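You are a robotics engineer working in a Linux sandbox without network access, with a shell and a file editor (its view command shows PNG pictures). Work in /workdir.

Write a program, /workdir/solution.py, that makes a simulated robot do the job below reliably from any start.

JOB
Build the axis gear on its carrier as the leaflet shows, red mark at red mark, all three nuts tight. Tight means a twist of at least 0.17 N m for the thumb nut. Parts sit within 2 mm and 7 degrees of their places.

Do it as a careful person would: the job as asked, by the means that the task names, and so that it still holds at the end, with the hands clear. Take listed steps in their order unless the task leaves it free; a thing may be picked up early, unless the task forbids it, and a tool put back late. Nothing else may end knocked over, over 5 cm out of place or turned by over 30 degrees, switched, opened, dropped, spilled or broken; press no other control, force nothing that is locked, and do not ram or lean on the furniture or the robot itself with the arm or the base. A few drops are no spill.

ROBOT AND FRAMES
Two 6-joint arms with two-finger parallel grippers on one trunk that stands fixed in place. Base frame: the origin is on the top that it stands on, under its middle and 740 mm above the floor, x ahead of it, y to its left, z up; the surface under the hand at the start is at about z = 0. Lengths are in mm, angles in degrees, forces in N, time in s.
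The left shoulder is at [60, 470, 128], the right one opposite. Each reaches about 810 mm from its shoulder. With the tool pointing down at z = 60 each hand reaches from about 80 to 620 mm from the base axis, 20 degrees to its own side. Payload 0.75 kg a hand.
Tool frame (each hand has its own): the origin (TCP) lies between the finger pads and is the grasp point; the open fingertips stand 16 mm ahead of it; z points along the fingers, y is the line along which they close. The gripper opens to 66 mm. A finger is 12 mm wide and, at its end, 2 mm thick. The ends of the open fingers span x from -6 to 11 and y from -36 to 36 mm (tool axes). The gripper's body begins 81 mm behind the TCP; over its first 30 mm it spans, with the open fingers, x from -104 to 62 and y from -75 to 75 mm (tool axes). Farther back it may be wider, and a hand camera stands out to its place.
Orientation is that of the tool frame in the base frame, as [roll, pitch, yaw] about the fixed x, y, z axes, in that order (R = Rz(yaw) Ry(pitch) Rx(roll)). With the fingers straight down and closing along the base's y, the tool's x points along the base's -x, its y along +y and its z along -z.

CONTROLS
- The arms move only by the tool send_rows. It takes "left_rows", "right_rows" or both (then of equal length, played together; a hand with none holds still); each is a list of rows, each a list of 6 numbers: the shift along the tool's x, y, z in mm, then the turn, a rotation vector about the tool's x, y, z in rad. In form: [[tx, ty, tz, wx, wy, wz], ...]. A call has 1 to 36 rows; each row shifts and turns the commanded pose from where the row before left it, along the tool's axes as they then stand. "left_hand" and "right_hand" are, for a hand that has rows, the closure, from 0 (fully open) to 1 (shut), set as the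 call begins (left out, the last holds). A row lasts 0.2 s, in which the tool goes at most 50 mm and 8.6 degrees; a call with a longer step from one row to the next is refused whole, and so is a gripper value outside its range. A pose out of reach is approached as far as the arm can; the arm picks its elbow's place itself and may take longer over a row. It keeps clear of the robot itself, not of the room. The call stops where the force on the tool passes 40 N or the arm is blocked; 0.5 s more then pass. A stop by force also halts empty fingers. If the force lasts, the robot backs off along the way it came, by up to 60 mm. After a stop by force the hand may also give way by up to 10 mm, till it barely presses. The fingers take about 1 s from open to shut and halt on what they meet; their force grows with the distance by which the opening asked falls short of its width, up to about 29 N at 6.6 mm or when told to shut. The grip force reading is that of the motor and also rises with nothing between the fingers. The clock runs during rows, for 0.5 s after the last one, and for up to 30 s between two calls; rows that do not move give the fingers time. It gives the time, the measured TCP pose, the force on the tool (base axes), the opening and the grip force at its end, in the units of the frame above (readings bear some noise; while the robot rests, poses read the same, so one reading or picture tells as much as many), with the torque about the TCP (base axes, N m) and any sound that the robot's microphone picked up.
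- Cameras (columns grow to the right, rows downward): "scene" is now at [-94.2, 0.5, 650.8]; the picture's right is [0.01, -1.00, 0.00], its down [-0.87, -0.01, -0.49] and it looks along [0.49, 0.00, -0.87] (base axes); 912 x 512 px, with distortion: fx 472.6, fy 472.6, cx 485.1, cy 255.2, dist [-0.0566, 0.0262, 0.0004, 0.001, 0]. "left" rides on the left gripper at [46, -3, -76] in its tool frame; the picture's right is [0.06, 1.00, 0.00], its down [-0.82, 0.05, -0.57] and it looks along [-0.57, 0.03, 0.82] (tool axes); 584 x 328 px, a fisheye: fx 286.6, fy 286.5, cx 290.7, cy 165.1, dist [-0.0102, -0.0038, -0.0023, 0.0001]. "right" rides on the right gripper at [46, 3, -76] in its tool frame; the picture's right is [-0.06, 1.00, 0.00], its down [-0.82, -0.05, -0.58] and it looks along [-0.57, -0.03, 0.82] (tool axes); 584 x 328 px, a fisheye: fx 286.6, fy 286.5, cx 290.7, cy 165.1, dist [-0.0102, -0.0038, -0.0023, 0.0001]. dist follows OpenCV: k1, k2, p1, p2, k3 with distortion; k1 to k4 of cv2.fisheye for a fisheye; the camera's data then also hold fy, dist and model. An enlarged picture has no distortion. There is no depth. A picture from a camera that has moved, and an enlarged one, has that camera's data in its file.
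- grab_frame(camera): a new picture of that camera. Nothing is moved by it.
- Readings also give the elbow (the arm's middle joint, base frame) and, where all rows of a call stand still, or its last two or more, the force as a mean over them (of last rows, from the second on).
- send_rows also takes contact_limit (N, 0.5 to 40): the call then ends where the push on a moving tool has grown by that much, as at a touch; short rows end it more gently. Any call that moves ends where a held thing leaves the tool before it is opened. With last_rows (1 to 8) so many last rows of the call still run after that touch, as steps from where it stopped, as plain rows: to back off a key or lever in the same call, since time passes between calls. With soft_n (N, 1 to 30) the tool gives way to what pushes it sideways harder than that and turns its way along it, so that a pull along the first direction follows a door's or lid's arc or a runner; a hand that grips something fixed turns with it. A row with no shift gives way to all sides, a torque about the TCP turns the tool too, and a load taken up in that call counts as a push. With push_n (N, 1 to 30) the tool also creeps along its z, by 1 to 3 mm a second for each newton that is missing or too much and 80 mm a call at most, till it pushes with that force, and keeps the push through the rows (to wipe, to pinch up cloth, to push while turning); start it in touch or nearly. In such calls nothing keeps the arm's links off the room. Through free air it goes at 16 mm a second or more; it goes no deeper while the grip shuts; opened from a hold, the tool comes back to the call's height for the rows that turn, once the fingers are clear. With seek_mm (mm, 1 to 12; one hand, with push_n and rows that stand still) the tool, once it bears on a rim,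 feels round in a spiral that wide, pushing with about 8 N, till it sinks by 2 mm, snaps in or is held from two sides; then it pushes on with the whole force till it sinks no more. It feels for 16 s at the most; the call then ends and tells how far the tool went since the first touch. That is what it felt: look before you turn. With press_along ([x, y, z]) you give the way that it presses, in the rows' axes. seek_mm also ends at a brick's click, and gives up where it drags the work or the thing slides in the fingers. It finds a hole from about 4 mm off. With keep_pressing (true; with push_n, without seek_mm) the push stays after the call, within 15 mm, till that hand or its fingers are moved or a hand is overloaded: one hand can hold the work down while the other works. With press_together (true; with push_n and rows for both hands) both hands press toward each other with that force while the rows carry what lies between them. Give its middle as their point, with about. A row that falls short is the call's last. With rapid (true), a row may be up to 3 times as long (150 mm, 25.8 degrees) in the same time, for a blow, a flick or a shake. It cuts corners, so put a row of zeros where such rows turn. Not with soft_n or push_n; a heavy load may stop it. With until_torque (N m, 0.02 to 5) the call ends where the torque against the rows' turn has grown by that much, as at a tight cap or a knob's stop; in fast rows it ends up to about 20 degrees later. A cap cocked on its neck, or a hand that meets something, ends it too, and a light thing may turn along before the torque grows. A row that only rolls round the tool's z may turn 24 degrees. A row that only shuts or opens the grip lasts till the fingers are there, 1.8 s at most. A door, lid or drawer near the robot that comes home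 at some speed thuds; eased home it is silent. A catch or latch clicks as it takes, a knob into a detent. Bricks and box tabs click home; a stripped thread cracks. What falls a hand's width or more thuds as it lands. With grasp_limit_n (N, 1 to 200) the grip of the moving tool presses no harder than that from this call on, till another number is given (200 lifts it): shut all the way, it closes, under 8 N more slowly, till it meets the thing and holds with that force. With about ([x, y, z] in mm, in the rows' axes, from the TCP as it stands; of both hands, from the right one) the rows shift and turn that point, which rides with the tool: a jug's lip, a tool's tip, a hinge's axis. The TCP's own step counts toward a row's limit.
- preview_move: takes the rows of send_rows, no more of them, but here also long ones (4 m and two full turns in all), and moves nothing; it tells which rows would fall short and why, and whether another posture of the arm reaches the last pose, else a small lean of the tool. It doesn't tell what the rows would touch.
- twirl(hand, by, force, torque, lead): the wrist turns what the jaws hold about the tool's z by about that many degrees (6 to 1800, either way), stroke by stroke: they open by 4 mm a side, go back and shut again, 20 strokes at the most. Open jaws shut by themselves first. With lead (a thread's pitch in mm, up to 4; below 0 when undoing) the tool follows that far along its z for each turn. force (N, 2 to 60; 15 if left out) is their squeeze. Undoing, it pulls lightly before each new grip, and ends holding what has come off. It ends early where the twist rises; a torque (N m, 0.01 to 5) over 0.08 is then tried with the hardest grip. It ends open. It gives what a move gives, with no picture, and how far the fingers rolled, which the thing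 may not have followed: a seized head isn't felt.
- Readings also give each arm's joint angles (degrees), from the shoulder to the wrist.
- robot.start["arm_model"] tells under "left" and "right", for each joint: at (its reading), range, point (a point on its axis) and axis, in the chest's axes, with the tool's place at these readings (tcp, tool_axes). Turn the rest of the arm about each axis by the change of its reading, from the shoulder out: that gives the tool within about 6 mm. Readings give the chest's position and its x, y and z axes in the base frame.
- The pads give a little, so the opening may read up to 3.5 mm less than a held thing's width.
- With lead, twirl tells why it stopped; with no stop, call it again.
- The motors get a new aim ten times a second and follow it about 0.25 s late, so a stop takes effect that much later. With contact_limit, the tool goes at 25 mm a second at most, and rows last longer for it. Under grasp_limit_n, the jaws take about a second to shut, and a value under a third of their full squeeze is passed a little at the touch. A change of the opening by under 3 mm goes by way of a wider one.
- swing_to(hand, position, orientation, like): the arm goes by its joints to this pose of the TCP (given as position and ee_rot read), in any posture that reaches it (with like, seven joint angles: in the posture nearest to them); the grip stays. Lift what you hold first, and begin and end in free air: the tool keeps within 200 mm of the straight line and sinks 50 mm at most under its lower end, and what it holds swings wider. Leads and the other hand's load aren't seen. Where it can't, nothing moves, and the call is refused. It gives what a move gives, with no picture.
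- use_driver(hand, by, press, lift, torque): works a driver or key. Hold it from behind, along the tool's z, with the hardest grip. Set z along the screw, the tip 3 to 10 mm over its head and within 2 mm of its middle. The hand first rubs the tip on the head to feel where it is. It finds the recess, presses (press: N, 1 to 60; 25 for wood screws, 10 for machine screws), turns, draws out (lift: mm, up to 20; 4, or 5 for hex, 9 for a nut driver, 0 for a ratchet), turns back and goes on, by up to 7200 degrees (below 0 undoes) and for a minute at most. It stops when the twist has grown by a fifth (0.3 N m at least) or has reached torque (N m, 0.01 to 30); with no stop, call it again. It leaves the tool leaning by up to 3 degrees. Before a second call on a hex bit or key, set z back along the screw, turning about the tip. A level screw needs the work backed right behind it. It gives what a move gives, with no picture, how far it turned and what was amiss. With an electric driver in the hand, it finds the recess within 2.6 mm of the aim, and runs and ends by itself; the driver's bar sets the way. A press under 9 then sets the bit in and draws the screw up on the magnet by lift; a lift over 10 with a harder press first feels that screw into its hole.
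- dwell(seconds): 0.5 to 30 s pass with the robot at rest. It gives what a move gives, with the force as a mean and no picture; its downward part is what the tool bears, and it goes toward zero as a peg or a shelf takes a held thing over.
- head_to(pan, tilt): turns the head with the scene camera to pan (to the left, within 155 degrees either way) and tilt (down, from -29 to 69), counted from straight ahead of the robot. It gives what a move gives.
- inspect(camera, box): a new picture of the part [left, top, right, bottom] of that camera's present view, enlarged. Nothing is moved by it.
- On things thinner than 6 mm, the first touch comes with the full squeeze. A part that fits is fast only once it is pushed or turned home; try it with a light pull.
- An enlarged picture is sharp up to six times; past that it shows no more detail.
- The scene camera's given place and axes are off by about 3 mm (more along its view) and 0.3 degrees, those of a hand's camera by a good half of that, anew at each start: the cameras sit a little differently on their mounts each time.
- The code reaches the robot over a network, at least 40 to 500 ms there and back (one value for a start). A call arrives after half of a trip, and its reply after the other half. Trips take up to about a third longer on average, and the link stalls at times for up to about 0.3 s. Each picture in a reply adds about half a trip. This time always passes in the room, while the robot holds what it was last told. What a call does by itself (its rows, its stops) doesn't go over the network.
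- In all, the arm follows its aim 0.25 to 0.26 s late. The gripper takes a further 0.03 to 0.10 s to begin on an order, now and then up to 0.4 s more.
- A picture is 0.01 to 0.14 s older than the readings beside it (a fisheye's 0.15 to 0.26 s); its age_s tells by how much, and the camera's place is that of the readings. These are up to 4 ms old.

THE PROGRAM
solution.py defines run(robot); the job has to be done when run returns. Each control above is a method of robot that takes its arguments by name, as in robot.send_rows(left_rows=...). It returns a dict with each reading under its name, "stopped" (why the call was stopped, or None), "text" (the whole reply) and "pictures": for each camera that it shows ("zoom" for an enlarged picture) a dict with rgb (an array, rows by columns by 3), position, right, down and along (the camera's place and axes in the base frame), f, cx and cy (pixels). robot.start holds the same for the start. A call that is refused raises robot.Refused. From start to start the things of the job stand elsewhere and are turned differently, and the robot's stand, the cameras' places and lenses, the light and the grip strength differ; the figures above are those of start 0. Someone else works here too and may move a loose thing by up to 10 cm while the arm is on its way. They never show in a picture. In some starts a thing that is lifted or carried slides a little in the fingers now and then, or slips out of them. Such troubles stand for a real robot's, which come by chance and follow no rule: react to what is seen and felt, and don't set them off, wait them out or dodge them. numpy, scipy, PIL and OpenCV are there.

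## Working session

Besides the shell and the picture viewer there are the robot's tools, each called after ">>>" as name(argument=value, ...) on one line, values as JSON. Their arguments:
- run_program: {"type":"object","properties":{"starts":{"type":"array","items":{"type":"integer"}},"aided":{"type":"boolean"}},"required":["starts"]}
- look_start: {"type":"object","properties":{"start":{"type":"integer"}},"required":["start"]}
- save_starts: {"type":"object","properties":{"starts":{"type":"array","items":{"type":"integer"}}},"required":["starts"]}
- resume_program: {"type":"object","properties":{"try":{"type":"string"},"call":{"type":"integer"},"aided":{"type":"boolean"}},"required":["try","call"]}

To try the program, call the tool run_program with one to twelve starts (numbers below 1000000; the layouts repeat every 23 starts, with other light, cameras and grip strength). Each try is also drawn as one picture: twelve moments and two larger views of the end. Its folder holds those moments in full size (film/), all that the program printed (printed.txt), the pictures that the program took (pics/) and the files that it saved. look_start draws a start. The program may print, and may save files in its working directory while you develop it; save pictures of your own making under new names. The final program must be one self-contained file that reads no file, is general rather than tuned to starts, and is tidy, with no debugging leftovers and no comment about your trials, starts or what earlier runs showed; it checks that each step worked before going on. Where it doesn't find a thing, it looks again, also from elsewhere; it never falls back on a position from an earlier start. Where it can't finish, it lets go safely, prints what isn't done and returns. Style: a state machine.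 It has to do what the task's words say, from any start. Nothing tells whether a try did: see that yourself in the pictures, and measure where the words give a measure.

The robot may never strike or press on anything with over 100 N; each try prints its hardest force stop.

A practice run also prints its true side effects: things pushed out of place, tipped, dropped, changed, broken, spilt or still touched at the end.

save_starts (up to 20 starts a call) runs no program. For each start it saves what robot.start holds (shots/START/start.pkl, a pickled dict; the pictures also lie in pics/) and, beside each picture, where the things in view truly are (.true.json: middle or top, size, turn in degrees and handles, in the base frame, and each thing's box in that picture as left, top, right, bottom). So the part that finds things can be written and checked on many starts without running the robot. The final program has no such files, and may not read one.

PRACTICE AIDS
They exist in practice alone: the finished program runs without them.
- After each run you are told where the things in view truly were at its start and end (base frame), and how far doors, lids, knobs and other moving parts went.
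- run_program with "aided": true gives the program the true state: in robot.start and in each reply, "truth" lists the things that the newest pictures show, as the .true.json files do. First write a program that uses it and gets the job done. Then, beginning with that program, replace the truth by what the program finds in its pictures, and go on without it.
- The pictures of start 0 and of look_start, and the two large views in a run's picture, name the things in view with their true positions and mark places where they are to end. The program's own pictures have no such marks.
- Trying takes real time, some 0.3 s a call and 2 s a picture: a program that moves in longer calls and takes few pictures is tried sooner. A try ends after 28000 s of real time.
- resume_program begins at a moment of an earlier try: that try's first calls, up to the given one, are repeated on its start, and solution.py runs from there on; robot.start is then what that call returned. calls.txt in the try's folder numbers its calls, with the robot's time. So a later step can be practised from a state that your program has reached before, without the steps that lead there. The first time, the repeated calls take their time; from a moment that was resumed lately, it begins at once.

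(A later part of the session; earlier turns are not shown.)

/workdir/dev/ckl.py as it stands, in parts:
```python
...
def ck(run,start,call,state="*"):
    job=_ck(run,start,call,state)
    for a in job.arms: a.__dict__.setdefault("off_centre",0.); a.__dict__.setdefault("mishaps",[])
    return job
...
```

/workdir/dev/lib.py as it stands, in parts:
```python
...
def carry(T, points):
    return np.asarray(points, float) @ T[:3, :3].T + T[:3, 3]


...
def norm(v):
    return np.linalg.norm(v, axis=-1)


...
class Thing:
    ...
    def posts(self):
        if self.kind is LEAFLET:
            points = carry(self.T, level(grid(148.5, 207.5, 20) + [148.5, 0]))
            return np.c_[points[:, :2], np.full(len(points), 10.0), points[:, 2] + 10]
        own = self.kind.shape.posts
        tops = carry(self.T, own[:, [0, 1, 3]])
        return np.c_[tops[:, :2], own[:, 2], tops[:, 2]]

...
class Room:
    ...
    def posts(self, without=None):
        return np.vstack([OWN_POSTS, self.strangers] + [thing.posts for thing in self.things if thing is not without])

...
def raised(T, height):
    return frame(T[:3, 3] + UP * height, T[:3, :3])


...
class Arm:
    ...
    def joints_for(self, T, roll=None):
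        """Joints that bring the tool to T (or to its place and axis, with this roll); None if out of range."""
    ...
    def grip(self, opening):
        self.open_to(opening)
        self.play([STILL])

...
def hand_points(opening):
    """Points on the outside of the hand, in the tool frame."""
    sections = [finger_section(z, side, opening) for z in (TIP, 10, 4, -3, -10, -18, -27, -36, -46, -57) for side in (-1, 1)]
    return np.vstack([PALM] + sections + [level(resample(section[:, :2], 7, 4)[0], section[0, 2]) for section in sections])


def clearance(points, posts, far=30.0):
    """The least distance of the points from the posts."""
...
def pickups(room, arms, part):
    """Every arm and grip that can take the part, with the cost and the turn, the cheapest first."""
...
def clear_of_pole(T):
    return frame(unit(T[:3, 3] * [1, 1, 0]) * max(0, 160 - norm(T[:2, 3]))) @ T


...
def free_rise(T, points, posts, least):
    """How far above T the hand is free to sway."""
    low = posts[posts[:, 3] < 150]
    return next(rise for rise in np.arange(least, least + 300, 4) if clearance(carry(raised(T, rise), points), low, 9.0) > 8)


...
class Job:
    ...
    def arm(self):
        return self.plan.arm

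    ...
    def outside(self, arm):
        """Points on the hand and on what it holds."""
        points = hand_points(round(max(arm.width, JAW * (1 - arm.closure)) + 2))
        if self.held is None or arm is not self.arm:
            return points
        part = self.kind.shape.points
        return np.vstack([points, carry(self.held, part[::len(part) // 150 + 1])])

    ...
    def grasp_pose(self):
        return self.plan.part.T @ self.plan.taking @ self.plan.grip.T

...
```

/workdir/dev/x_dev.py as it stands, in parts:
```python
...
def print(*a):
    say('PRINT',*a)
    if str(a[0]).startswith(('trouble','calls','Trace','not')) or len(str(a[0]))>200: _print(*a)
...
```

```bash
cd /workdir; cat src/a_geometry.py src/c_parts.py; cat dev/ckl.py dev/mk.py dev/x_dev.py
```

```text
import contextlib
import functools

import numpy as np
import cv2
from scipy.optimize import least_squares
from scipy.spatial.transform import Rotation

UP = np.array([0.0, 0.0, 1.0])


# ---------------------------------------------------------------- geometry

def turn(vector):
    """Rotation matrix of a rotation vector given in degrees."""
    return cv2.Rodrigues(np.radians(np.asarray(vector, float)))[0]


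def turn_of(matrix):
    """Rotation vector, in degrees, of a rotation matrix."""
    return np.degrees(Rotation.from_matrix(matrix[:3, :3]).as_rotvec())


def frame(place=(0, 0, 0), axes=None, yaw=0.0):
    T = np.eye(4)
    T[:3, :3] = turn([0, 0, yaw]) if axes is None else axes
    T[:3, 3] = place
    return T


def inv(T):
    return frame(-T[:3, :3].T @ T[:3, 3], T[:3, :3].T)


def carry(T, points):
    return np.asarray(points, float) @ T[:3, :3].T + T[:3, 3]


def nudge(T, step):
    """T shifted (mm) and turned (degrees) in its own axes."""
    return T @ frame(step[:3], turn(step[3:]))


def step_between(A, B):
    D = inv(A) @ B
    return np.r_[D[:3, 3], turn_of(D)]


def norm(v):
    return np.linalg.norm(v, axis=-1)


def unit(v):
    v = np.asarray(v, float)
    return v / np.maximum(norm(v), 1e-12)[..., None]


def wrap(angle, period=360.0):
    return (angle + period / 2) % period - period / 2


def heading(angle):
    return np.array([np.cos(np.radians(angle)), np.sin(np.radians(angle)), 0.0])


def bearing(v):
    return float(np.degrees(np.arctan2(v[1], v[0])))


def yaw_of(T):
    return bearing([T[0, 0] + T[1, 1], T[1, 0] - T[0, 1]])


def lean_of(T):
    return float(np.degrees(np.arccos(np.clip(T[2, 2], -1, 1))))


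class Trouble(Exception):
    """A step did not go as planned."""
# ---------------------------------------------------------------- parts
# Each part's frame lies under its middle and has the base's axes when it is in place; the red marks are at -x.

MIDDLE = np.zeros(3)
STUDS = [heading(a) * 28 for a in (0, 120, 240)]
DISC_HOLES = [heading(a) * 28 for a in range(0, 360, 60)]
PIN_HOLES = [heading(k * 360 / 7 - 90) * 52 for k in range(7)]
THROW = 3.0
SEAT_Z, BOSS_Z, COVER_Z, NUT_Z, SHAFT_Z, STUD_Z = 17.0, 31.2, 65.7, 71.3, 77.0, 81.0


def grid(half_x, half_y, spacing):
    x, y = (np.linspace(-half, half, int(2 * half / spacing) + 2) for half in (half_x, half_y))
    return np.stack(np.meshgrid(x, y), -1).reshape(-1, 2)


def base_shape():
    s = Shape(3.0)
    s.block(rectangle(80, 80), 0, 6)
    s.edge(circle(68), SEAT_Z)
    s.slab(circle(68), 6, SEAT_Z)
    s.edge(circle(41), BOSS_Z - 1.5)
    s.edge(circle(39.5), BOSS_Z)
    s.slab(circle(41), SEAT_Z, BOSS_Z - 1.2)
    for corner in rectangle(68, 68):
        s.edge(circle(4.15, corner), 9.5)
    s.spacing = 1.5
    for stud in STUDS:
        s.edge(circle(3, stud), STUD_Z)
        s.column(circle(4, stud), BOSS_Z, STUD_Z - 1)
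    s.edge(dee(5.9, 4.0), SHAFT_Z)
    s.column(dee(6, 4.1), BOSS_Z, SHAFT_Z)
    s.post(grid(68, 68, 18), 14, 9.5)
    s.post(MIDDLE, 68, SEAT_Z)
    s.post(MIDDLE, 41, BOSS_Z)
    s.post(MIDDLE, 6, SHAFT_Z)
    s.post(STUDS, 4, STUD_Z)
    return s


def tray_shape():
    s = Shape(3.0)
    s.block(rectangle(65, 110), 0, 14.5)
    s.post(grid(54, 99, 16), 13, 14.5)
    return s


def leaflet_shape():
    s = Shape(6.0)
    s.edge(rectangle(148.5, 207.5) + [148.5, 0], 0)
    return s


def ring_shape():
    s = Shape(2.5)
    holes = [circle(6.35, place) for place in PIN_HOLES]
    s.block(circle(67.45), 0, 25, [circle(62.5)])
    s.edge(circle(41.3), 14)
    s.edge(circle(41.3), 0)
    s.slab(circle(64), 0, 14, [circle(41.3)] + holes)
    s.spacing = 1.5
    for hole in holes:
        s.edge(hole, 14)
    s.post(MIDDLE, 67.5, 14)
    s.post(circle(65, count=80), 2.8, 25)
    return s


def cam_shape(side):
    s = Shape(1.0)
    hole = dee(6.4, 4.35, (0, -side * THROW))
    s.block(circle(12.8), 0, 9.8, [hole])
    s.edge(hole, 0)
    s.post(MIDDLE, 12.8, 10)
    return s


def disc_shape(side):
    t = np.linspace(0, 2 * np.pi, 360, endpoint=False)
    track = 52.8 * np.exp(1j * t) - side * 2.9 * np.exp(7j * t)
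    normal = 52.8 * np.exp(1j * t) - 7 * side * 2.9 * np.exp(7j * t)
    outline = track - 7.45 * normal / np.abs(normal)
    s = Shape(2.0)
    s.block(np.c_[outline.real, outline.imag], 0, 10, [circle(13.35)] + [circle(10.4, place) for place in DISC_HOLES])
    s.post(MIDDLE, 43, 10)
    s.post([heading(a + 15 + 15 * side) * 30 for a in range(0, 360, 60)], 18.5, 10)
    return s


def rod_shape(radius, length, chamfer, bore=(), lying=False):
    s = Shape(0.8)
    end = [(radius, chamfer), (radius - chamfer, 0), *bore]
    for r, inward in end:
        s.edge(circle(r), length - inward)
    for r, inward in end if lying else end[:1]:
        s.edge(circle(r), inward + 0.1)
    s.column(circle(radius), chamfer, length - chamfer)
    s.post(MIDDLE, radius, length)
    return s


def sleeve_shape(lying=False):
    return rod_shape(6.94, 34, 1.0, [(4.95, 0), (4.28, 0.7)], lying)


def pin_shape(lying=False):
    return rod_shape(5.94, 48, 1.5, [], lying)


def cover_shape():
    s = Shape(1.5)
    outline = cv2.convexHull(np.vstack([circle(10.8, stud) for stud in STUDS]).astype(np.float32))[:, 0]
    s.block(outline.astype(float), 0.3, 5.4, [circle(5.0, stud) for stud in STUDS])
    s.edge(circle(10.4), 21)
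    s.edge(circle(7.3), 21)
    s.column(circle(11), 6, 20.3)
    s.post(MIDDLE, 25, 6)
    s.post(STUDS + [0.6 * stud for stud in STUDS], 12, 6)
    s.post(MIDDLE, 11, 21)
    return s


def nut_shape():
    s = Shape(1.0)
    s.block(circle(10.9), 16.4, 27.5)
    s.edge(circle(5.1), 28)
    s.edge(circle(6.95), 0.3)
    s.edge(circle(5.0), 0.3)
    s.column(circle(6.95), 0.3, 16.8)
    s.post(MIDDLE, 11, 28)
    return s


class Kind:
    """A sort of part. Its colour shows on the face (radius, height); it looks the same every period degrees."""

    def __init__(self, name, shape, colour, face, period=0.0):
        self.name, self.shape, self.colour, self.period = name, shape, colour, period
        self.face = np.c_[circle(face[0], count=12), np.full(12, face[1])]
        self.radius, self.height = norm(shape.points[:, :2]).max(), shape.points[:, 2].max()
        self.body = [(shape, np.eye(4))]
        self.part, self.righted, self.pose = self, self, np.eye(4)


class Fallen(Kind):
    """A part that lies on its side or stands on its head; one carry can bring it to the state righted."""

    def __init__(self, state, righted, shape, pose, face, period):
        part = righted.part
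        super().__init__(f'{state} {part.name}', Tipped(shape, pose), part.colour, face, period)
        self.part, self.righted, self.pose = part, righted, pose


def on_its_side(kind, slant=0.0):
    return frame([-kind.height / 2, 0, kind.radius - 17 * np.sin(np.radians(slant))], turn([0, 90 - slant, 0]))


BASE = Kind('base', base_shape(), 'black', (55, SEAT_Z), 360)
TRAY = Kind('tray', tray_shape(), 'grey', (40, 14.5), 180)
LEAFLET = Kind('leaflet', leaflet_shape(), 'grey', (1, 0), 360)
RING = Kind('ring', ring_shape(), 'grey', (44, 14), 360 / 7)
GOLD_CAM = Kind('gold cam', cam_shape(-1), 'gold', (11.3, 9.8), 360)
BLACK_CAM = Kind('black cam', cam_shape(1), 'black', (11.3, 9.8), 360)
BLUE_DISC = Kind('blue disc', disc_shape(-1), 'blue', (15.5, 10), 60)
RED_DISC = Kind('red disc', disc_shape(1), 'red', (15.5, 10), 60)
SLEEVE = Kind('sleeve', sleeve_shape(), 'gold', (5.6, 34))
PIN = Kind('pin', pin_shape(), 'grey', (2.8, 48))
COVER = Kind('cover', cover_shape(), 'green', (9, 21), 120)
NUT = Kind('thumb nut', nut_shape(), 'black', (8, 28))
LYING_SLEEVE = Fallen('lying', SLEEVE, sleeve_shape(True), on_its_side(SLEEVE), (3, 13), 180)
LYING_PIN = Fallen('lying', PIN, pin_shape(True), on_its_side(PIN), (2, 11), 180)
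LYING_NUT = Fallen('lying', NUT, NUT.shape, on_its_side(NUT), (3, 17), 360)
SLANTING_NUT = Fallen('slanting', NUT, NUT.shape, on_its_side(NUT, 13.5), (3, 17), 360)
INVERTED_NUT = Fallen('inverted', LYING_NUT, NUT.shape, frame(UP * NUT.height, turn([0, 180, 0])), (8, 12), 0)
SHINY_RODS = [LYING_SLEEVE, LYING_PIN]
FALLEN = SHINY_RODS + [LYING_NUT, SLANTING_NUT, INVERTED_NUT]

# The leaflet's steps: each part with its seat in the base's frame.
STEPS = ([(RING, UP * SEAT_Z),
          (GOLD_CAM, [0, -THROW, BOSS_Z]), (BLUE_DISC, [0, -THROW, BOSS_Z]),
          (BLACK_CAM, [0, THROW, BOSS_Z + 10]), (RED_DISC, [0, THROW, BOSS_Z + 10])]
         + [(SLEEVE, stud + UP * BOSS_Z) for stud in STUDS]
         + [(PIN, hole + UP * SEAT_Z) for hole in PIN_HOLES]
         + [(COVER, UP * COVER_Z)]
         + [(NUT, stud + UP * NUT_Z) for stud in STUDS])
"""offline loader of checkpoints: from ckl import *; job=ck(run,start,call)"""
import glob,io,zlib,pickle,build
open('/workdir/dev/lib.py','w').write(build.source())
from dbg import *
class FakeRobot:
    Refused=KeyError; n=0
def _revive(o,memo):
    if id(o) in memo: return memo[id(o)]
    if isinstance(o,dict) and '__cls__' in o:
        x=memo[id(o)]=object.__new__(getattr(lib,o['__cls__'])); x.__dict__.update({k:_revive(v,memo) for k,v in o.items() if k!='__cls__'}); return x
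    if type(o) is list: x=memo[id(o)]=[]; x.extend(_revive(v,memo) for v in o); return x
    if type(o) is tuple: return tuple(_revive(v,memo) for v in o)
    return o
def ck(run,start,call,state="*"):
    job=_ck(run,start,call,state)
    for a in job.arms: a.__dict__.setdefault("off_centre",0.); a.__dict__.setdefault("mishaps",[])
    return job
def _ck(run,start,call,state):
    f=sorted(glob.glob(rundir(run,start)+'/ck/%04d_%s.pkl'%(call,state)))[0]
    class U(pickle.Unpickler):
        def persistent_load(s,p): return FakeRobot() if p=='robot' else KN[p[1]]
    raw=U(io.BytesIO(zlib.decompress(open(f,'rb').read()))).load(); return _revive(dict(raw)['job'],{})
"""python mk.py [RUN[_START] CALL] [--stop EXPR] [--at STATE] [--x file]: dev build, optionally resuming a checkpoint"""
import sys,glob,re,argparse,build
ap=argparse.ArgumentParser(); ap.add_argument('run',nargs='?'); ap.add_argument('call',nargs='?',type=int); ap.add_argument('--stop'); ap.add_argument('--at'); ap.add_argument('--x'); a=ap.parse_args()
s=build.source(); open('/workdir/dev/lib.py','w').write(s)
job=s[s.index('    # states'):]; job=job[:job.index('\ndef run(')] if '\ndef run(' in job else job
states=sorted(set(re.findall(r'def (\w+)\(self\):',job))&set(re.findall(r'self\.(\w+)\b(?![(.\[])',s)+['begin']))
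ck=None
if a.run:
    r=a.run.split('_'); d=sorted(glob.glob('/workdir/runs/%03d_start%s'%(int(r[0]),r[1] if len(r)>1 else '*')))[0]
    ck=sorted(glob.glob(d+'/ck/%04d_*.pkl'%a.call),key=lambda f:__import__('os').path.getmtime(f))[0]; print(ck)
s+='\n\nSTATES=%r\nRESUME=%r\nAT=%r\n'%(states,ck,a.at)+('STOP=lambda job,name: %s\n'%a.stop if a.stop else '')
if a.x: s+=open('/workdir/dev/'+a.x).read()
s+=open('/workdir/dev/x_dev.py').read()
open('/workdir/solution.py','w').write(s); compile(s,'s','exec'); print(states)
# ---- dev harness: logs, checkpoints
import pickle,time,os,sys,json,traceback,zlib,io
np.set_printoptions(suppress=True,linewidth=200,precision=2)
LOG=[]; OUT=open('trace.txt','w'); CTX={}
_print=print
def print(*a):
    say('PRINT',*a)
    if str(a[0]).startswith(('trouble','calls','Trace','not')) or len(str(a[0]))>200: _print(*a)
def say(*a): _print('[%d %.0f]'%(CTX['robot'].n,CTX['robot'].t),*a,file=OUT,flush=True)
class Spy:
    def __init__(s,r,n): s.r=r; s.n=n; s.start=r.start; s.Refused=r.Refused; s.t=0
    def __getattr__(s,k):
        def f(**a):
            s.n+=1; rep=getattr(s.r,k)(**a); s.t=rep.get('t',s.t) or s.t
            odd=[x for x in a if x in('push_n','seek_mm','contact_limit')]
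            if k not in('dwell','send_rows','inspect','grab_frame','swing_to','head_to') or rep['stopped'] or odd or any(w in rep['text'] for w in('ound','short','reach')): say('  TEXT',k,rep['stopped'],'|',brief(rep['text']))
            return rep
        return f
def brief(t): return ' / '.join(l for l in t.splitlines() if not l.startswith(('t:','left_','right_','chest','head pan')))[:600]
def keep(tag,view,**k):
    os.makedirs('v',exist_ok=True); name='v/%04d_%s.jpg'%(len(LOG),tag.replace(' ','_')); cv2.imwrite(name,view.rgb[:,:,::-1],[cv2.IMWRITE_JPEG_QUALITY,97,cv2.IMWRITE_JPEG_SAMPLING_FACTOR,cv2.IMWRITE_JPEG_SAMPLING_FACTOR_444])
    view.entry=dict(tag=tag,file=name,call=CTX['robot'].n,fits=[],covered=cv2.imencode('.png',view.covered)[1],pic=dict(f=view.focal[0],fy=view.focal[1],cx=view.centre[0],cy=view.centre[1],model=view.model,dist=view.dist,position=view.T[:3,3],right=view.T[:3,0],down=view.T[:3,1],along=view.T[:3,2]),**k)
    LOG.append(view.entry)
KINDS={k.name:k for k in list(globals().values()) if isinstance(k,Kind)}; SHN={id(k.shape):n for n,k in KINDS.items()}
def wrapm(cls,name,after):
    old=getattr(cls,name)
    def new(self,*a,**k):
        r=old(self,*a,**k); after(self,r,*a,**k); return r
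    new.__name__=name; setattr(cls,name,new)
def _look(self,v,*a,**k): keep(CTX.get('state','')+'_'+CTX.get('kind',''),v,tool=self.pose,q=self.q,width=self.width,side=self.side); say('  look',len(LOG)-1)
wrapm(Arm,'look',_look)
def _fit(self,r,views,bodies,start,spread,others=(),*a,**k):
    e=getattr(views[0],'entry',None)
    if e is not None:
        e['fits'].append(dict(bodies=[(SHN.get(id(s)),T) for s,T in bodies],others=[(SHN.get(id(s)),T) for s,T in others],start=start,T=self.T,share=self.share,spread=spread))
        if not CTX.get('mute'): say('    fit',SHN.get(id(bodies[0][0])),'share %.2f n %d'%(self.share,self.count),step_between(start,self.T))
wrapm(Fit,'__init__',_fit)
def _miss(self,r,p): say('  miss',r,'dq',self.q-self.aim,'F',np.array(self.reply[self.side+'_contact_force']))
wrapm(Arm,'miss',_miss)
wrapm(Arm,'grip',lambda self,r,o,**k:say('  grip',o,'->',self.width,self.reply[self.side+'_grip_force']))
class P(pickle.Pickler):
    def persistent_id(s,o): return 'robot' if isinstance(o,Spy) else ('kind',o.name) if isinstance(o,Kind) else None
    def reducer_override(s,o):
        if type(o).__name__ in CLASSES and not isinstance(o,type): return (dict,([('__cls__',type(o).__name__)],),None,None,iter(o.__dict__.items()))
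        return NotImplemented
def _fs(self,T): say('  SEAT',self.kind.name,step_between(self.plan.goal,T[0]) if T else None)
wrapm(Job,'find_at_seat',_fs)
def _sv(self,r,room,whole,tiles):
    for v in [whole]+tiles: keep('survey',v)
wrapm(Survey,'__init__',_sv)
wrapm(Survey,'find_parts',lambda self,r,w:say('  FOUND',' | '.join('%s %.0f %.0f %.0f s%.2f'%(t.kind.name,*t.place,t.score) for t in self.room.loose),'|| rest',' '.join('%s %.2f'%(t.kind.name,t.score) for t in sorted(r,key=lambda t:-t.score) if not any(map(t.clashes,self.room.loose)))[:150]))
CLASSES=('Job','Arm','Room','Thing','Plan','Grip')
def revive(o,memo):
    if id(o) in memo: return memo[id(o)]
    if isinstance(o,dict) and '__cls__' in o:
        x=memo[id(o)]=object.__new__(globals()[o['__cls__']]); x.__dict__.update({k:revive(v,memo) for k,v in o.items() if k!='__cls__'}); return x
    if type(o) is list: x=memo[id(o)]=[]; x.extend(revive(v,memo) for v in o); return x
    if type(o) is tuple: return tuple(revive(v,memo) for v in o)
    return o
def load_job(path,spy):
    class U(pickle.Unpickler):
        def persistent_load(s,p): return spy if p=='robot' else KINDS[p[1]]
    raw=U(io.BytesIO(zlib.decompress(open(path,'rb').read()))).load(); d=dict(raw); d['job']=revive(raw['job'],{}); return d
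def checkpoint(job,name):
    os.makedirs('ck',exist_ok=True)
    for a in job.arms:
        a.reply={k:v for k,v in a.reply.items() if k!='pictures'}; a.lens=dict(a.lens,rgb=np.zeros_like(a.lens['rgb']))
    b=io.BytesIO(); P(b).dump(dict(job=job,state=name,n=job.robot.n)); open('ck/%04d_%s.pkl'%(job.robot.n,name),'wb').write(zlib.compress(b.getvalue(),1))
def enter(job,name):
    CTX['state']=name; CTX['kind']=job.steps[0][0].name if job.steps else ''
    p=job.plan
    say('==',name,CTX['kind'],*( (p.arm.side,'lean',p.grip.lean,'cost %.1f'%p.cost,'relay %s'%p.rest.place if p.rest else '',p.part.kind.name,p.part.place) if name=='approach' else ()))
    checkpoint(job,name); pickle.dump(LOG,open('log.pkl','wb'))
    if CTX.get('stop') and CTX['stop'](job,name): raise SystemExit
def instrument(names):
    for n in names:
        def mk(n,old):
            def new(self,*a): enter(self,n); return old(self,*a)
            new.__name__=n; return new
        setattr(Job,n,mk(n,getattr(Job,n)))
import inspect as _i
instrument(STATES)
def run(robot):
    spy=CTX['robot']=Spy(robot,0); CTX['stop']=globals().get('STOP'); t0=time.time()
    try:
        if RESUME:
            d=load_job(RESUME,spy); job=d['job']; spy.n=d['n']; state=getattr(job,globals().get('AT') or d['state'])
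            for k,v in Job.__dict__.get('DEFAULTS',{}).items(): job.__dict__.setdefault(k,v)
            if 'PATCH' in globals(): PATCH(job)
        else:
            job=Job(spy); state=job.begin
            if 'PATCH0' in globals(): PATCH0(job)
        job.run(state)
    except SystemExit: pass
    except Exception: say(traceback.format_exc()); print(traceback.format_exc()[-400:])
    pickle.dump(LOG,open('log.pkl','wb')); print('calls',spy.n,'real %.0f s'%(time.time()-t0),'left',len(job.steps))

_bf=best_fit
def best_fit(view,kind,poses,*a):
    CTX['mute']=1; f=_bf(view,kind,poses,*a); CTX['mute']=0; e=getattr(view,'entry',None)
    if e is not None:
        F=e['fits'][-4:]; n=[x for x in F if x['bodies'][0][0]==kind.name and x['T'] is not f.T]; e['fits']=[x for x in e['fits'] if not any(x is y for y in n)]; e['fits'][-1]['start']=poses[0]
        say('    best',kind.name,'share %.2f n %d'%(f.share,f.count),step_between(poses[0],f.T),'rivals',' '.join('%.2f@%.0f'%(x['share'],norm(x['T'][:3,3]-f.T[:3,3])) for x in n if norm(x['T'][:3,3]-f.T[:3,3])>.7))
    return f

_follow=Arm.follow
def follow(arm,path,*a,**k):
    ok=_follow(arm,path,*a,**k)
    if CTX.get('state') in('tighten','screw'): say('   ','turn' if arm.closure==1 else 'back','pos',arm.pose[:3,3],'d',arm.pose[:3,3]-arm.pose_at(path[-1])[:3,3],'q6 %.1f/%.1f'%(arm.q[5],path[-1][5]),'w',arm.width,'Fz',arm.push,'Tz',arm.reply[arm.side+'_torque'][2])
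    return ok
Arm.follow=follow
wrapm(Job,'over_the_stud',lambda self,r:say('  STUD',r,(inv(self.seen)@self.arm.pose@self.held)[:3,3]-self.steps[0][1]))
_rel=Job.release
def release(self):
    if self.kind is NUT: say('TWISTS',np.array(self.twists))
    return _rel(self)
Job.release=release
```

```bash
cd /workdir; cat src/b_shapes.py src/d_pictures.py; cat dev/t34.py dev/t22.py
```

```text
# ---------------------------------------------------------------- shapes

def circle(radius, centre=(0, 0), count=96):
    a = (np.arange(count) + 0.5) * 2 * np.pi / count
    return np.c_[np.cos(a), np.sin(a)] * radius + np.asarray(centre)[:2]


def rectangle(half_x, half_y):
    return np.array([[-1, -1], [1, -1], [1, 1], [-1, 1]], float) * [half_x, half_y]


def dee(radius, flat, centre=(0, 0)):
    outline = circle(radius)
    outline[:, 1] = np.maximum(outline[:, 1], -flat)
    return outline + centre


def resample(outline, spacing, least=16):
    """Evenly spaced points of a closed outline, with their tangents."""
    closed = np.vstack([outline, outline[:1]])
    s = np.r_[0, np.cumsum(norm(np.diff(closed, axis=0)))]
    count = max(least, int(s[-1] / spacing))
    at = (np.arange(count) + 0.5) * s[-1] / count

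    def point(t):
        return np.c_[np.interp(t % s[-1], s, closed[:, 0]), np.interp(t % s[-1], s, closed[:, 1])]
    return point(at), unit(point(at + 0.4) - point(at - 0.4))


class Shape:
    """A body made of upright slabs, with the edges that a camera can see on it.

    Its posts (x, y, radius, top) are a coarse stand-in that the hand keeps clear of.
    """
    CELL = 0.25

    def __init__(self, spacing):
        self.spacing = spacing
        self.points, self.tangents, self.posts = np.zeros((0, 3)), np.zeros((0, 3)), np.zeros((0, 4))
        self.walls, self.slabs = [], []

    def edge(self, outline, z):
        p, t = resample(outline, self.spacing)
        self.points = np.vstack([self.points, np.c_[p, np.full(len(p), z)]])
        self.tangents = np.vstack([self.tangents, np.c_[t, np.zeros(len(p))]])

    def slab(self, outline, z0, z1, holes=()):
        low, high = outline.min(0) - 1, outline.max(0) + 1
        mask = np.zeros(np.ceil((high - low) / self.CELL).astype(int)[::-1] + 1, np.uint8)
        for loop, value in [(outline, 1)] + [(hole, 0) for hole in holes]:
            cv2.fillPoly(mask, [np.round((loop - low) / self.CELL * 16).astype(np.int32)], value, shift=4)
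        mask = cv2.erode(mask, cv2.getStructuringElement(cv2.MORPH_ELLIPSE, (5, 5)))
        self.slabs.append((np.r_[low, z0 + 0.3], np.r_[high, z1 - 0.3], mask.astype(bool)))

    def column(self, outline, z0, z1, holes=()):
        """A slab whose outline is seen against what lies behind it."""
        count = max(2, int((z1 - z0) / self.spacing))
        p, t = resample(outline, 0.5, 64)
        self.walls.append((p, np.c_[t[:, 1], -t[:, 0]], z0 + (np.arange(count) + 0.5) * (z1 - z0) / count))
        self.slab(outline, z0, z1, holes)

    def block(self, outline, z0, z1, holes=()):
        """A column with sharp edges."""
        self.column(outline, z0, z1, holes)
        self.edge(outline, z0)
        for loop in [outline, *holes]:
            self.edge(loop, z1)

    def post(self, places, radius, top):
        for place in np.atleast_2d(places):
            self.posts = np.vstack([self.posts, [place[0], place[1], radius, top]])

    def edges(self, eye):
        """Points and directions of the edges and of the outline as seen from eye."""
        points, tangents = [self.points], [self.tangents]
        for p, n, heights in self.walls:
            facing = ((eye[:2] - p) * n).sum(1) > 0
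            for i in np.flatnonzero(facing != np.roll(facing, 1)):
                points.append(np.c_[np.tile((p[i] + p[i - 1]) / 2, (len(heights), 1)), heights])
                tangents.append(np.tile(UP, (len(heights), 1)))
        return np.vstack(points), np.vstack(tangents)

    def hides(self, points, eye):
        """Which of the points lie behind this body."""
        hidden = np.zeros(len(points), bool)
        ray = eye - points
        ray[np.abs(ray) < 1e-9] = 1e-9
        for low, high, mask in self.slabs:
            a, b = (low - points) / ray, (high - points) / ray
            enter = np.maximum(np.minimum(a, b).max(1), 0)
            leave = np.minimum(np.maximum(a, b).min(1), 1)
            k = np.flatnonzero((enter < leave) & ~hidden)
            if len(k):
                t = enter[k, None] + (leave - enter)[k, None] * np.linspace(0, 1, 16)
                cell = np.round((points[k, None, :2] + t[..., None] * ray[k, None, :2] - low[:2]) / self.CELL).astype(int)
                hidden[k] = mask[cell[..., 1], cell[..., 0]].any(1)
        return hidden


class Tipped:
    """A round shape that is put in another pose."""

    def __init__(self, shape, pose):
        self.shape, self.pose, self.points = shape, pose, carry(pose, shape.points)
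        radius, length = shape.posts[0, 2:]
        axis = carry(pose, np.outer(np.linspace(0.15, 0.85, 6), UP * length))
        self.posts = np.c_[axis[:, :2], np.tile([radius, self.points[:, 2].max()], (6, 1))]

    def edges(self, eye):
        points, tangents = self.shape.edges(carry(inv(self.pose), eye))
        return carry(self.pose, points), tangents @ self.pose[:3, :3].T

    def hides(self, points, eye):
        back = inv(self.pose)
        return self.shape.hides(carry(back, points), carry(back, eye))
# ---------------------------------------------------------------- pictures

EDGE = 3.0


class View:
    """A picture with its lens and the pose (T) that its camera is taken to have."""

    def __init__(self, picture):
        self.rgb = np.ascontiguousarray(picture['rgb'])
        self.size = np.array(self.rgb.shape[1::-1])
        self.focal = np.array([picture['f'], picture.get('fy', picture['f'])], float)
        self.centre = np.array([picture['cx'], picture['cy']], float)
        self.model, self.dist = picture.get('model'), picture.get('dist')
        axes = np.array([picture['right'], picture['down'], picture['along']], float).T
        self.T = frame(picture['position'], Rotation.from_matrix(axes).as_matrix())
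        self.covered = np.zeros(self.rgb.shape[:2], np.uint8)

    @functools.lru_cache(5)
    def tone(self):
        return np.sqrt(self.rgb.astype(np.float32) + 6) * 16

    def project(self, points):
        p = carry(inv(self.T), points)
        if self.model == 'fisheye':
            r = np.maximum(norm(p[..., :2]), 1e-9)
            a = np.arctan2(r, p[..., 2])
            xy = p[..., :2] * (a * np.polyval(np.r_[self.dist[::-1], 1], a * a) / r)[..., None]
        else:
            xy = p[..., :2] / np.maximum(p[..., 2:], 1e-3)
            if self.model is not None:
                k1, k2, p1, p2, k3 = self.dist
                x, y = xy[..., 0], xy[..., 1]
                r = x * x + y * y
                xy = np.stack([x * k + 2 * p1 * x * y + p2 * (r + 2 * x * x),
                               y * k + p1 * (r + 2 * y * y) + 2 * p2 * x * y], -1)
        return xy * self.focal + self.centre

    def cover(self, points):
        """Blanks the hull of these points out of the picture."""
        hull = cv2.convexHull(np.clip(self.project(points), -3000, 3000).astype(np.int32))
        cv2.fillConvexPoly(self.covered, hull, 255)

    def inside(self, pixels, margin=3):
        ok = ((pixels > margin) & (pixels < self.size - 1 - margin)).all(-1)
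        ok &= self.sample(pixels, self.covered) == 0
        if self.model == 'fisheye':
            ok &= norm((pixels - self.centre) / self.focal) < 0.98
        return ok

    def box(self, place, radius, aspect=1.0):
        """The box to enlarge so as to see a ball of that radius."""
        half = np.clip(radius * self.focal[0] / norm(place - self.T[:3, 3]), 24, self.size[1] / 2) * np.array([aspect, 1])
        middle = np.clip(self.project(np.asarray(place, float)), half, self.size - half)
        return [float(v) for v in np.r_[middle - half, middle + half]]

    @staticmethod
    def sample(pixels, image, blend=cv2.INTER_LINEAR):
        count = pixels.size // 2
        rows = np.zeros((count // 1024 + 1, 1024, 2), np.float32)
        rows.reshape(-1, 2)[:count] = pixels.reshape(-1, 2)
        out = cv2.remap(image, rows, None, blend, borderMode=cv2.BORDER_REPLICATE)
        return out.reshape(-1, *image.shape[2:])[:count].reshape(pixels.shape[:-1] + image.shape[2:])

    def in_sight(self, points, bodies):
        """Which of the points none of the bodies (shape, pose) hides."""
        seen = np.ones(len(points), bool)
        for shape, pose in bodies:
            back = inv(pose)
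            seen[seen] = ~shape.hides(carry(back, points[seen]), carry(back, self.T[:3, 3]))
        return seen

    def visible_edges(self, bodies, T, others=(), anywhere=False):
        """Edge points and directions, in the frame T, of bodies (shape, pose in T) that nothing hides."""
        placed = [(shape, T @ pose) for shape, pose in bodies]
        eye = self.T[:3, 3]
        points, tangents = [], []
        for shape, pose in placed:
            p, t = shape.edges(carry(inv(pose), eye))
            points.append(carry(pose, p))
            tangents.append(t @ pose[:3, :3].T)
        points, tangents = np.vstack(points), np.vstack(tangents)
        keep = np.flatnonzero(self.inside(self.project(points)) | anywhere)
        keep = keep[self.in_sight(points[keep], placed + list(others))]
        return carry(inv(T), points[keep]), tangents[keep] @ T[:3, :3]

    def across(self, points, tangents):
        """Pixels of edge points and the picture's directions along and across them."""
        pixels = self.project(points)
        along = unit(self.project(points + 0.05 * tangents) - pixels)
        return pixels, along, along[..., ::-1] * [1, -1]

    def profiles(self, points, tangents, reach):
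        """Edge strength on a line across each edge point, for whole pixels from -reach to reach."""
        pixels, along, normal = self.across(points, tangents)
        s = np.arange(-reach - 2, reach + 3)
        grid = (pixels[:, None, None] + normal[:, None, None] * s[:, None, None]
                + along[:, None, None] * np.array([-2, -1, 0, 1, 2])[:, None])
        line = self.sample(grid, self.tone()).mean(2)
        slope = (2 * (line[:, 3:-1] - line[:, 1:-3]) + line[:, 4:] - line[:, :-4]) / 8
        return pixels, normal, norm(slope)

    @functools.lru_cache(6)
    def grain(self, sigma):
        """For each pixel, how clearly an edge runs by and which way (as the doubled angle of its normal)."""
        smooth = cv2.GaussianBlur(self.tone(), (0, 0), sigma)
        gx, gy = (cv2.Sobel(smooth, cv2.CV_32F, *order) * (max(1.0, sigma) / 8) for order in ((1, 0), (0, 1)))
        xx, yy, xy = (cv2.transform(a * b, np.ones((1, 3))) for a, b in ((gx, gx), (gy, gy), (gx, gy)))
        return cv2.GaussianBlur(np.dstack([xx - yy, 2 * xy]) / (xx + yy + EDGE ** 2)[..., None], (0, 0), sigma)


def spots(reach, cell):
    """Level shifts on a grid within the reach."""
    line = np.arange(-(reach // cell), reach // cell + 1) * cell
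    shifts = np.stack(np.meshgrid(line, line, [0.0]), -1).reshape(-1, 3)
    return shifts[norm(shifts) <= reach]


def spun(T, yaws):
    """T turned about the upright by each of the yaws."""
    return [frame(T[:3, 3], turn(UP * yaw) @ T[:3, :3]) for yaw in yaws]


def sweep(view, bodies, poses, shifts, cell, others=(), count=1, apart=6.0):
    """The best of the poses, each tried at all the shifts, with their scores."""
    blur = cell * view.focal[0] / norm(poses[0][:3, 3] + shifts.mean(0) - view.T[:3, 3])
    field = view.grain(round(max(2.0, 1.2 * blur)) / 3)
    scores = np.zeros((len(poses), len(shifts)))
    for pose, score in zip(poses, scores):
        points, tangents = view.visible_edges(bodies, frame(shifts.mean(0)) @ pose, others, anywhere=True)
        stride = len(points) // 160 + 1
        points, tangents = carry(pose, points[::stride]), tangents[::stride] @ pose[:3, :3].T
        for first in range(0, len(shifts) * (len(points) > 0), 250):
            pixels, _, normal = view.across(points + shifts[first:first + 250, None], tangents)
            a, b = np.moveaxis(view.sample(pixels, field), -1, 0)
            x, y = np.moveaxis(normal, -1, 0)
            score[first:first + 250] = ((a * (x * x - y * y) + b * 2 * x * y) * view.inside(pixels)).mean(1)
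    best, found = scores.max(0), []
    while len(found) < count and best.max() > 0:
        k = best.argmax()
        found.append((best[k], frame(shifts[k]) @ poses[scores[:, k].argmax()]))
        best[norm(shifts - shifts[k]) < apart] = 0
    return found


def nearest_edges(strength, width):
    """For each profile the offset and the clearness of its best peak near the middle."""
    reach = strength.shape[1] // 2
    a, b, c = strength[:, :-2], strength[:, 1:-1], strength[:, 2:]
    s = np.arange(1 - reach, reach)
    clear = b * b / (b * b + EDGE ** 2) * ((b >= a) & (b > c))
    best = (clear * b ** 0.3 * np.exp(-0.5 * (s / width[:, None]) ** 2)).argmax(1)
    k = np.arange(len(best))
    a, b, c = a[k, best], b[k, best], c[k, best]
    return s[best] + np.clip(0.5 * (a - c) / np.minimum(a - 2 * b + c, -1e-6), -0.5, 0.5), clear[k, best]


class Fit:
    """The pose T of some bodies that lays their edges on those of the views."""

    def __init__(self, views, bodies, start, spread, others=(), widths=(2.0, 1.0, 0.5, 0.25), prior=None):
        T, prior = start, start if prior is None else prior
        hold = np.diag(1 / np.maximum(np.asarray(spread, float), 1e-3) ** 2)
        self.T, self.share, self.count, self.info = T, 0.0, 0, hold
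        for width in widths:
            seen = [(view, *view.visible_edges(bodies, T, others)) for view in views]
            seen = [item for item in seen if len(item[1]) > 3]
            if not seen:
                return
            for _ in range(3):
                J, r, clear, tolerance = map(np.concatenate, zip(*(self.match(*item, T, width) for item in seen)))
                step, offset = np.zeros(6), step_between(prior, T)
                for _ in range(4):
                    agree = clear / (1 + ((r - J @ step) / tolerance) ** 2) ** 2
                    w = agree / (2 * tolerance) ** 2
                    self.info = J.T @ (J * w[:, None]) + hold
                    step = np.linalg.solve(self.info, J.T @ (w * r) - hold @ offset)
                T = nudge(T, step)
        self.T, self.share, self.count = T, float(agree.mean()), len(agree)

    @staticmethod
    def match(view, points, tangents, T, width):
        world = carry(T, points)
        scale = view.focal[0] / norm(world - view.T[:3, 3])
        width = np.maximum(width * scale, 1.0)
        pixels, normal, strength = view.profiles(world, tangents @ T[:3, :3].T, int(2 * width.max()) + 2)
        offset, clear = nearest_edges(strength, width)
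        J = np.stack([((view.project(carry(nudge(T, d), points)) - pixels) * normal).sum(1) / 0.01
                      for d in np.eye(6) * 0.01], 1)
        return J, offset, clear, width * 0.8


def best_fit(view, kind, poses, shifts, spread, others, trust=1.0):
    """The best fit of a part, begun from the first of the poses, which is the likeliest, and from those that a sweep finds."""
    spread = np.array(spread) * [1, 1, 1, 1, 1, bool(kind.period)]
    starts = poses[:1] + [T for _, T in sweep(view, kind.body, poses, shifts, 1, others, count=3, apart=3)]
    fits = [Fit([view], kind.body, T, spread, others, (1.5, 0.7, 0.3, 0.2)) for T in starts]
    return max(fits, key=lambda fit: fit.share - trust * norm(step_between(poses[0], fit.T).reshape(2, 3)) @ [0.007, 0.004])
"""Monte Carlo: displaced / fallen parts, is there a pickup?  python t34.py mode rooms..."""
from t22 import *
import collections
mode=sys.argv[1]; rng=np.random.default_rng(1); tot=collections.Counter(); bad=collections.defaultdict(list)
HARD=np.array([[60,470,70,0],[60,-470,70,0],[0,0,52,0]])
for a in sys.argv[2:]:
    job=Job(R()); job.room=room=load_room(a)
    for arm in job.arms: arm.wall=620 if arm.side=='right' else 900
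    while job.steps:
        kind=job.steps[0][0]; seat=job.seat()
        part=min((t for t in room.loose if t.kind is kind),key=lambda t:norm(t.place-seat[:3,3]))
        for n in range(3 if kind in (PIN,SLEEVE,NUT) else 6):
            k=kind; r=rng.uniform(45,100)
            if mode=='fall':
                k={PIN:LYING_PIN,SLEEVE:LYING_SLEEVE,NUT:[INVERTED_NUT,LYING_NUT][n%2]}.get(kind,kind); r=rng.uniform(0,50)
            for _ in range(30):
                P=part.place*[1,1,0]+heading(rng.uniform(0,360))*r; new=Thing(k,frame(P,yaw=rng.uniform(0,360)))
                others=np.vstack([HARD,room.strangers[room.strangers[:,3]>12]]+[t.posts[t.posts[:,3]<60+100*(t.kind is not LEAFLET)] for t in room.things if t is not part])
                q=new.posts; gap=(norm(q[:,None,:2]-others[:,:2])-q[:,2:3]-others[:,2]).min()
                if gap>(1 if mode=='fall' else 6) and P[0]>0 and -560<P[1] and min(norm(P-s) for s in SHOULDERS.values())<660: break
            else: continue
            with room.moved(part,new):
                ok=bool(pickups(room,job.arms,new)) if len(sys.argv[1])<5 else 0
            tot[k.name]+=1
            if not ok: bad[k.name].append('%s:%.0f,%.0f(g%.0f)'%(a,*P[:2],gap))
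        room.loose.remove(part); part.T=seat; room.built.append(part); job.steps.pop(0)
for k in tot: print(k,'%d/%d'%(len(bad[k]),tot[k]),' '.join(bad[k]))
from dbg import *
import sys,time
class R:
    start=pickle.load(open('/workdir/shots/0/start.pkl','rb')); Refused=KeyError
def load_room(a):
    b,f,l,s=pickle.load(open(f'/tmp/room_{a}.pkl','rb')); room=Room(); mk=lambda L:[Thing(KN[n],T) for n,T in L]
    room.base=mk(b)[0]; room.fixtures=mk(f); room.loose=mk(l); room.strangers=s; return room
if __name__=='__main__':
  for a in sys.argv[1:]:
    job=Job(R()); job.room=room=load_room(a); print('start',a,'base',room.base.place)
    for arm in job.arms: arm.wall=620 if arm.side=='right' else 900; arm.aim=arm.solve(parking(arm))
    n=0
    while job.steps and n<40:
        n+=1; t=time.time()
        try: job.choose()
        except Trouble as e: print('  TROUBLE',e); job.steps.pop(0); continue
        p=job.plan; t1=time.time()-t; arm=p.arm; msg=''
        try:
            g=job.grasp_pose(); rise=free_rise(g,hand_points(p.grip.opening),room.posts(),p.grip.depth+16); r1=route(arm,arm.pose_at(arm.aim),raised(g,rise),hand_points(p.grip.opening),room.posts())
            job.held=inv(p.grip.T); job.seen=room.base.T; arm.width=p.grip.width; arm.closure=1
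            goal=p.goal@p.grip.T if p.rest else job.tool_for(ENTRY[job.kind]); rise2=free_rise(goal,job.outside(arm),room.posts(p.part),20)
            r2=route(arm,raised(g,12),raised(goal,rise2),job.outside(arm),room.posts(p.part)); arm.aim=arm.solve(r2[-1]); msg='rise %d %d'%(rise,rise2)
        except Trouble as e: msg='ROUTE '+str(e)
        job.held=None
        if p.rest or p.cost>12 or 'ROUTE' in msg or t1>3 or p.part.kind in FALLEN: print('  %-18s %s %-5s lean %3d cost %.1f t %.1f+%.1f'%(p.part.kind.name,p.part.place,arm.side,p.grip.lean,p.cost,t1,time.time()-t-t1),'-> %s %s'%(p.rest.kind.name,p.rest.place) if p.rest else '',msg)
        if p.rest: room.loose=[p.rest if x is p.part else x for x in room.loose]
        else: room.loose.remove(p.part); p.part.T=upright(p.goal); room.built.append(p.part); job.steps.pop(0)
```

```bash
cd /workdir/dev; ls /tmp/room_* 2>/dev/null | wc -l; ls ../runs/026_start100/ck | tail -30; cat > t52.py <<'E'
from ckl import *
job=ck(26,100,127,'approach'); arm=job.arm; room=job.room; grip=job.plan.grip
g=job.grasp_pose(); print(arm.side,g[:3,3],arm.joints_for(g),'aim',arm.aim,arm.on_track)
rise=free_rise(g,hand_points(grip.opening),room.posts(),grip.depth+16); print('rise',rise)
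goal=raised(g,rise); pts=job.outside(arm); posts=room.posts()
print('clear at grasp',clearance(carry(g,pts),posts),'goal',clearance(carry(goal,pts),posts),arm.joints_for(goal))
for h in (0,25,50,90,140):
    T=raised(goal,h); print(h,clearance(carry(T,pts),posts),clearance(carry(clear_of_pole(T),pts),posts),arm.joints_for(T),arm.joints_for(clear_of_pole(T)))
for w in pickups(room,job.arms,job.plan.part)[:10]: print(round(w[0],1),w[1].side,w[2].lean)
print(room.strangers[norm(room.strangers[:,:2]-g[:2,3])<120])
E
python t52.py
```

```text
15
0187_search.pkl
0188_survey.pkl
0202_approach.pkl
0202_calibrate.pkl
0202_choose.pkl
0202_recover.pkl
0202_search.pkl
0203_survey.pkl
0217_approach.pkl
0217_calibrate.pkl
0217_choose.pkl
0217_recover.pkl
0217_search.pkl
0218_survey.pkl
0232_approach.pkl
0232_calibrate.pkl
0232_choose.pkl
0232_recover.pkl
0232_search.pkl
0233_survey.pkl
0247_approach.pkl
0247_calibrate.pkl
0247_choose.pkl
0247_recover.pkl
0247_search.pkl
0248_survey.pkl
0262_calibrate.pkl
0262_choose.pkl
0262_finish.pkl
0262_search.pkl
left [ 72.21 -93.89  24.5 ] [89.59 51.19 47.79 -0.62 79.35 31.7 ] aim [  6.11 -11.56 105.68  -0.62  84.2   -0.03] True
rise 28
clear at grasp 3.0 goal 17.506728084654448 [89.59 50.14 44.39 -0.62 83.79 31.7 ]
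0 17.506728084654448 30.0 [89.59 50.14 44.39 -0.62 83.79 31.7 ] None
25 19.342086869918326 30.0 [89.59 49.82 40.23 -0.62 88.28 31.7 ] None
50 19.342086869918326 30.0 [89.59 50.34 34.46 -0.62 93.53 31.7 ] None
90 19.342086869918326 30.0 None None
140 19.342086869918326 30.0 None None
0.5 right 0
0.6 right -10
0.6 right 0
0.7 right -10
0.8 right -10
0.8 left 0
1.0 left 0
1.2 right 20
1.3 left 0
1.5 right -20
[]
```

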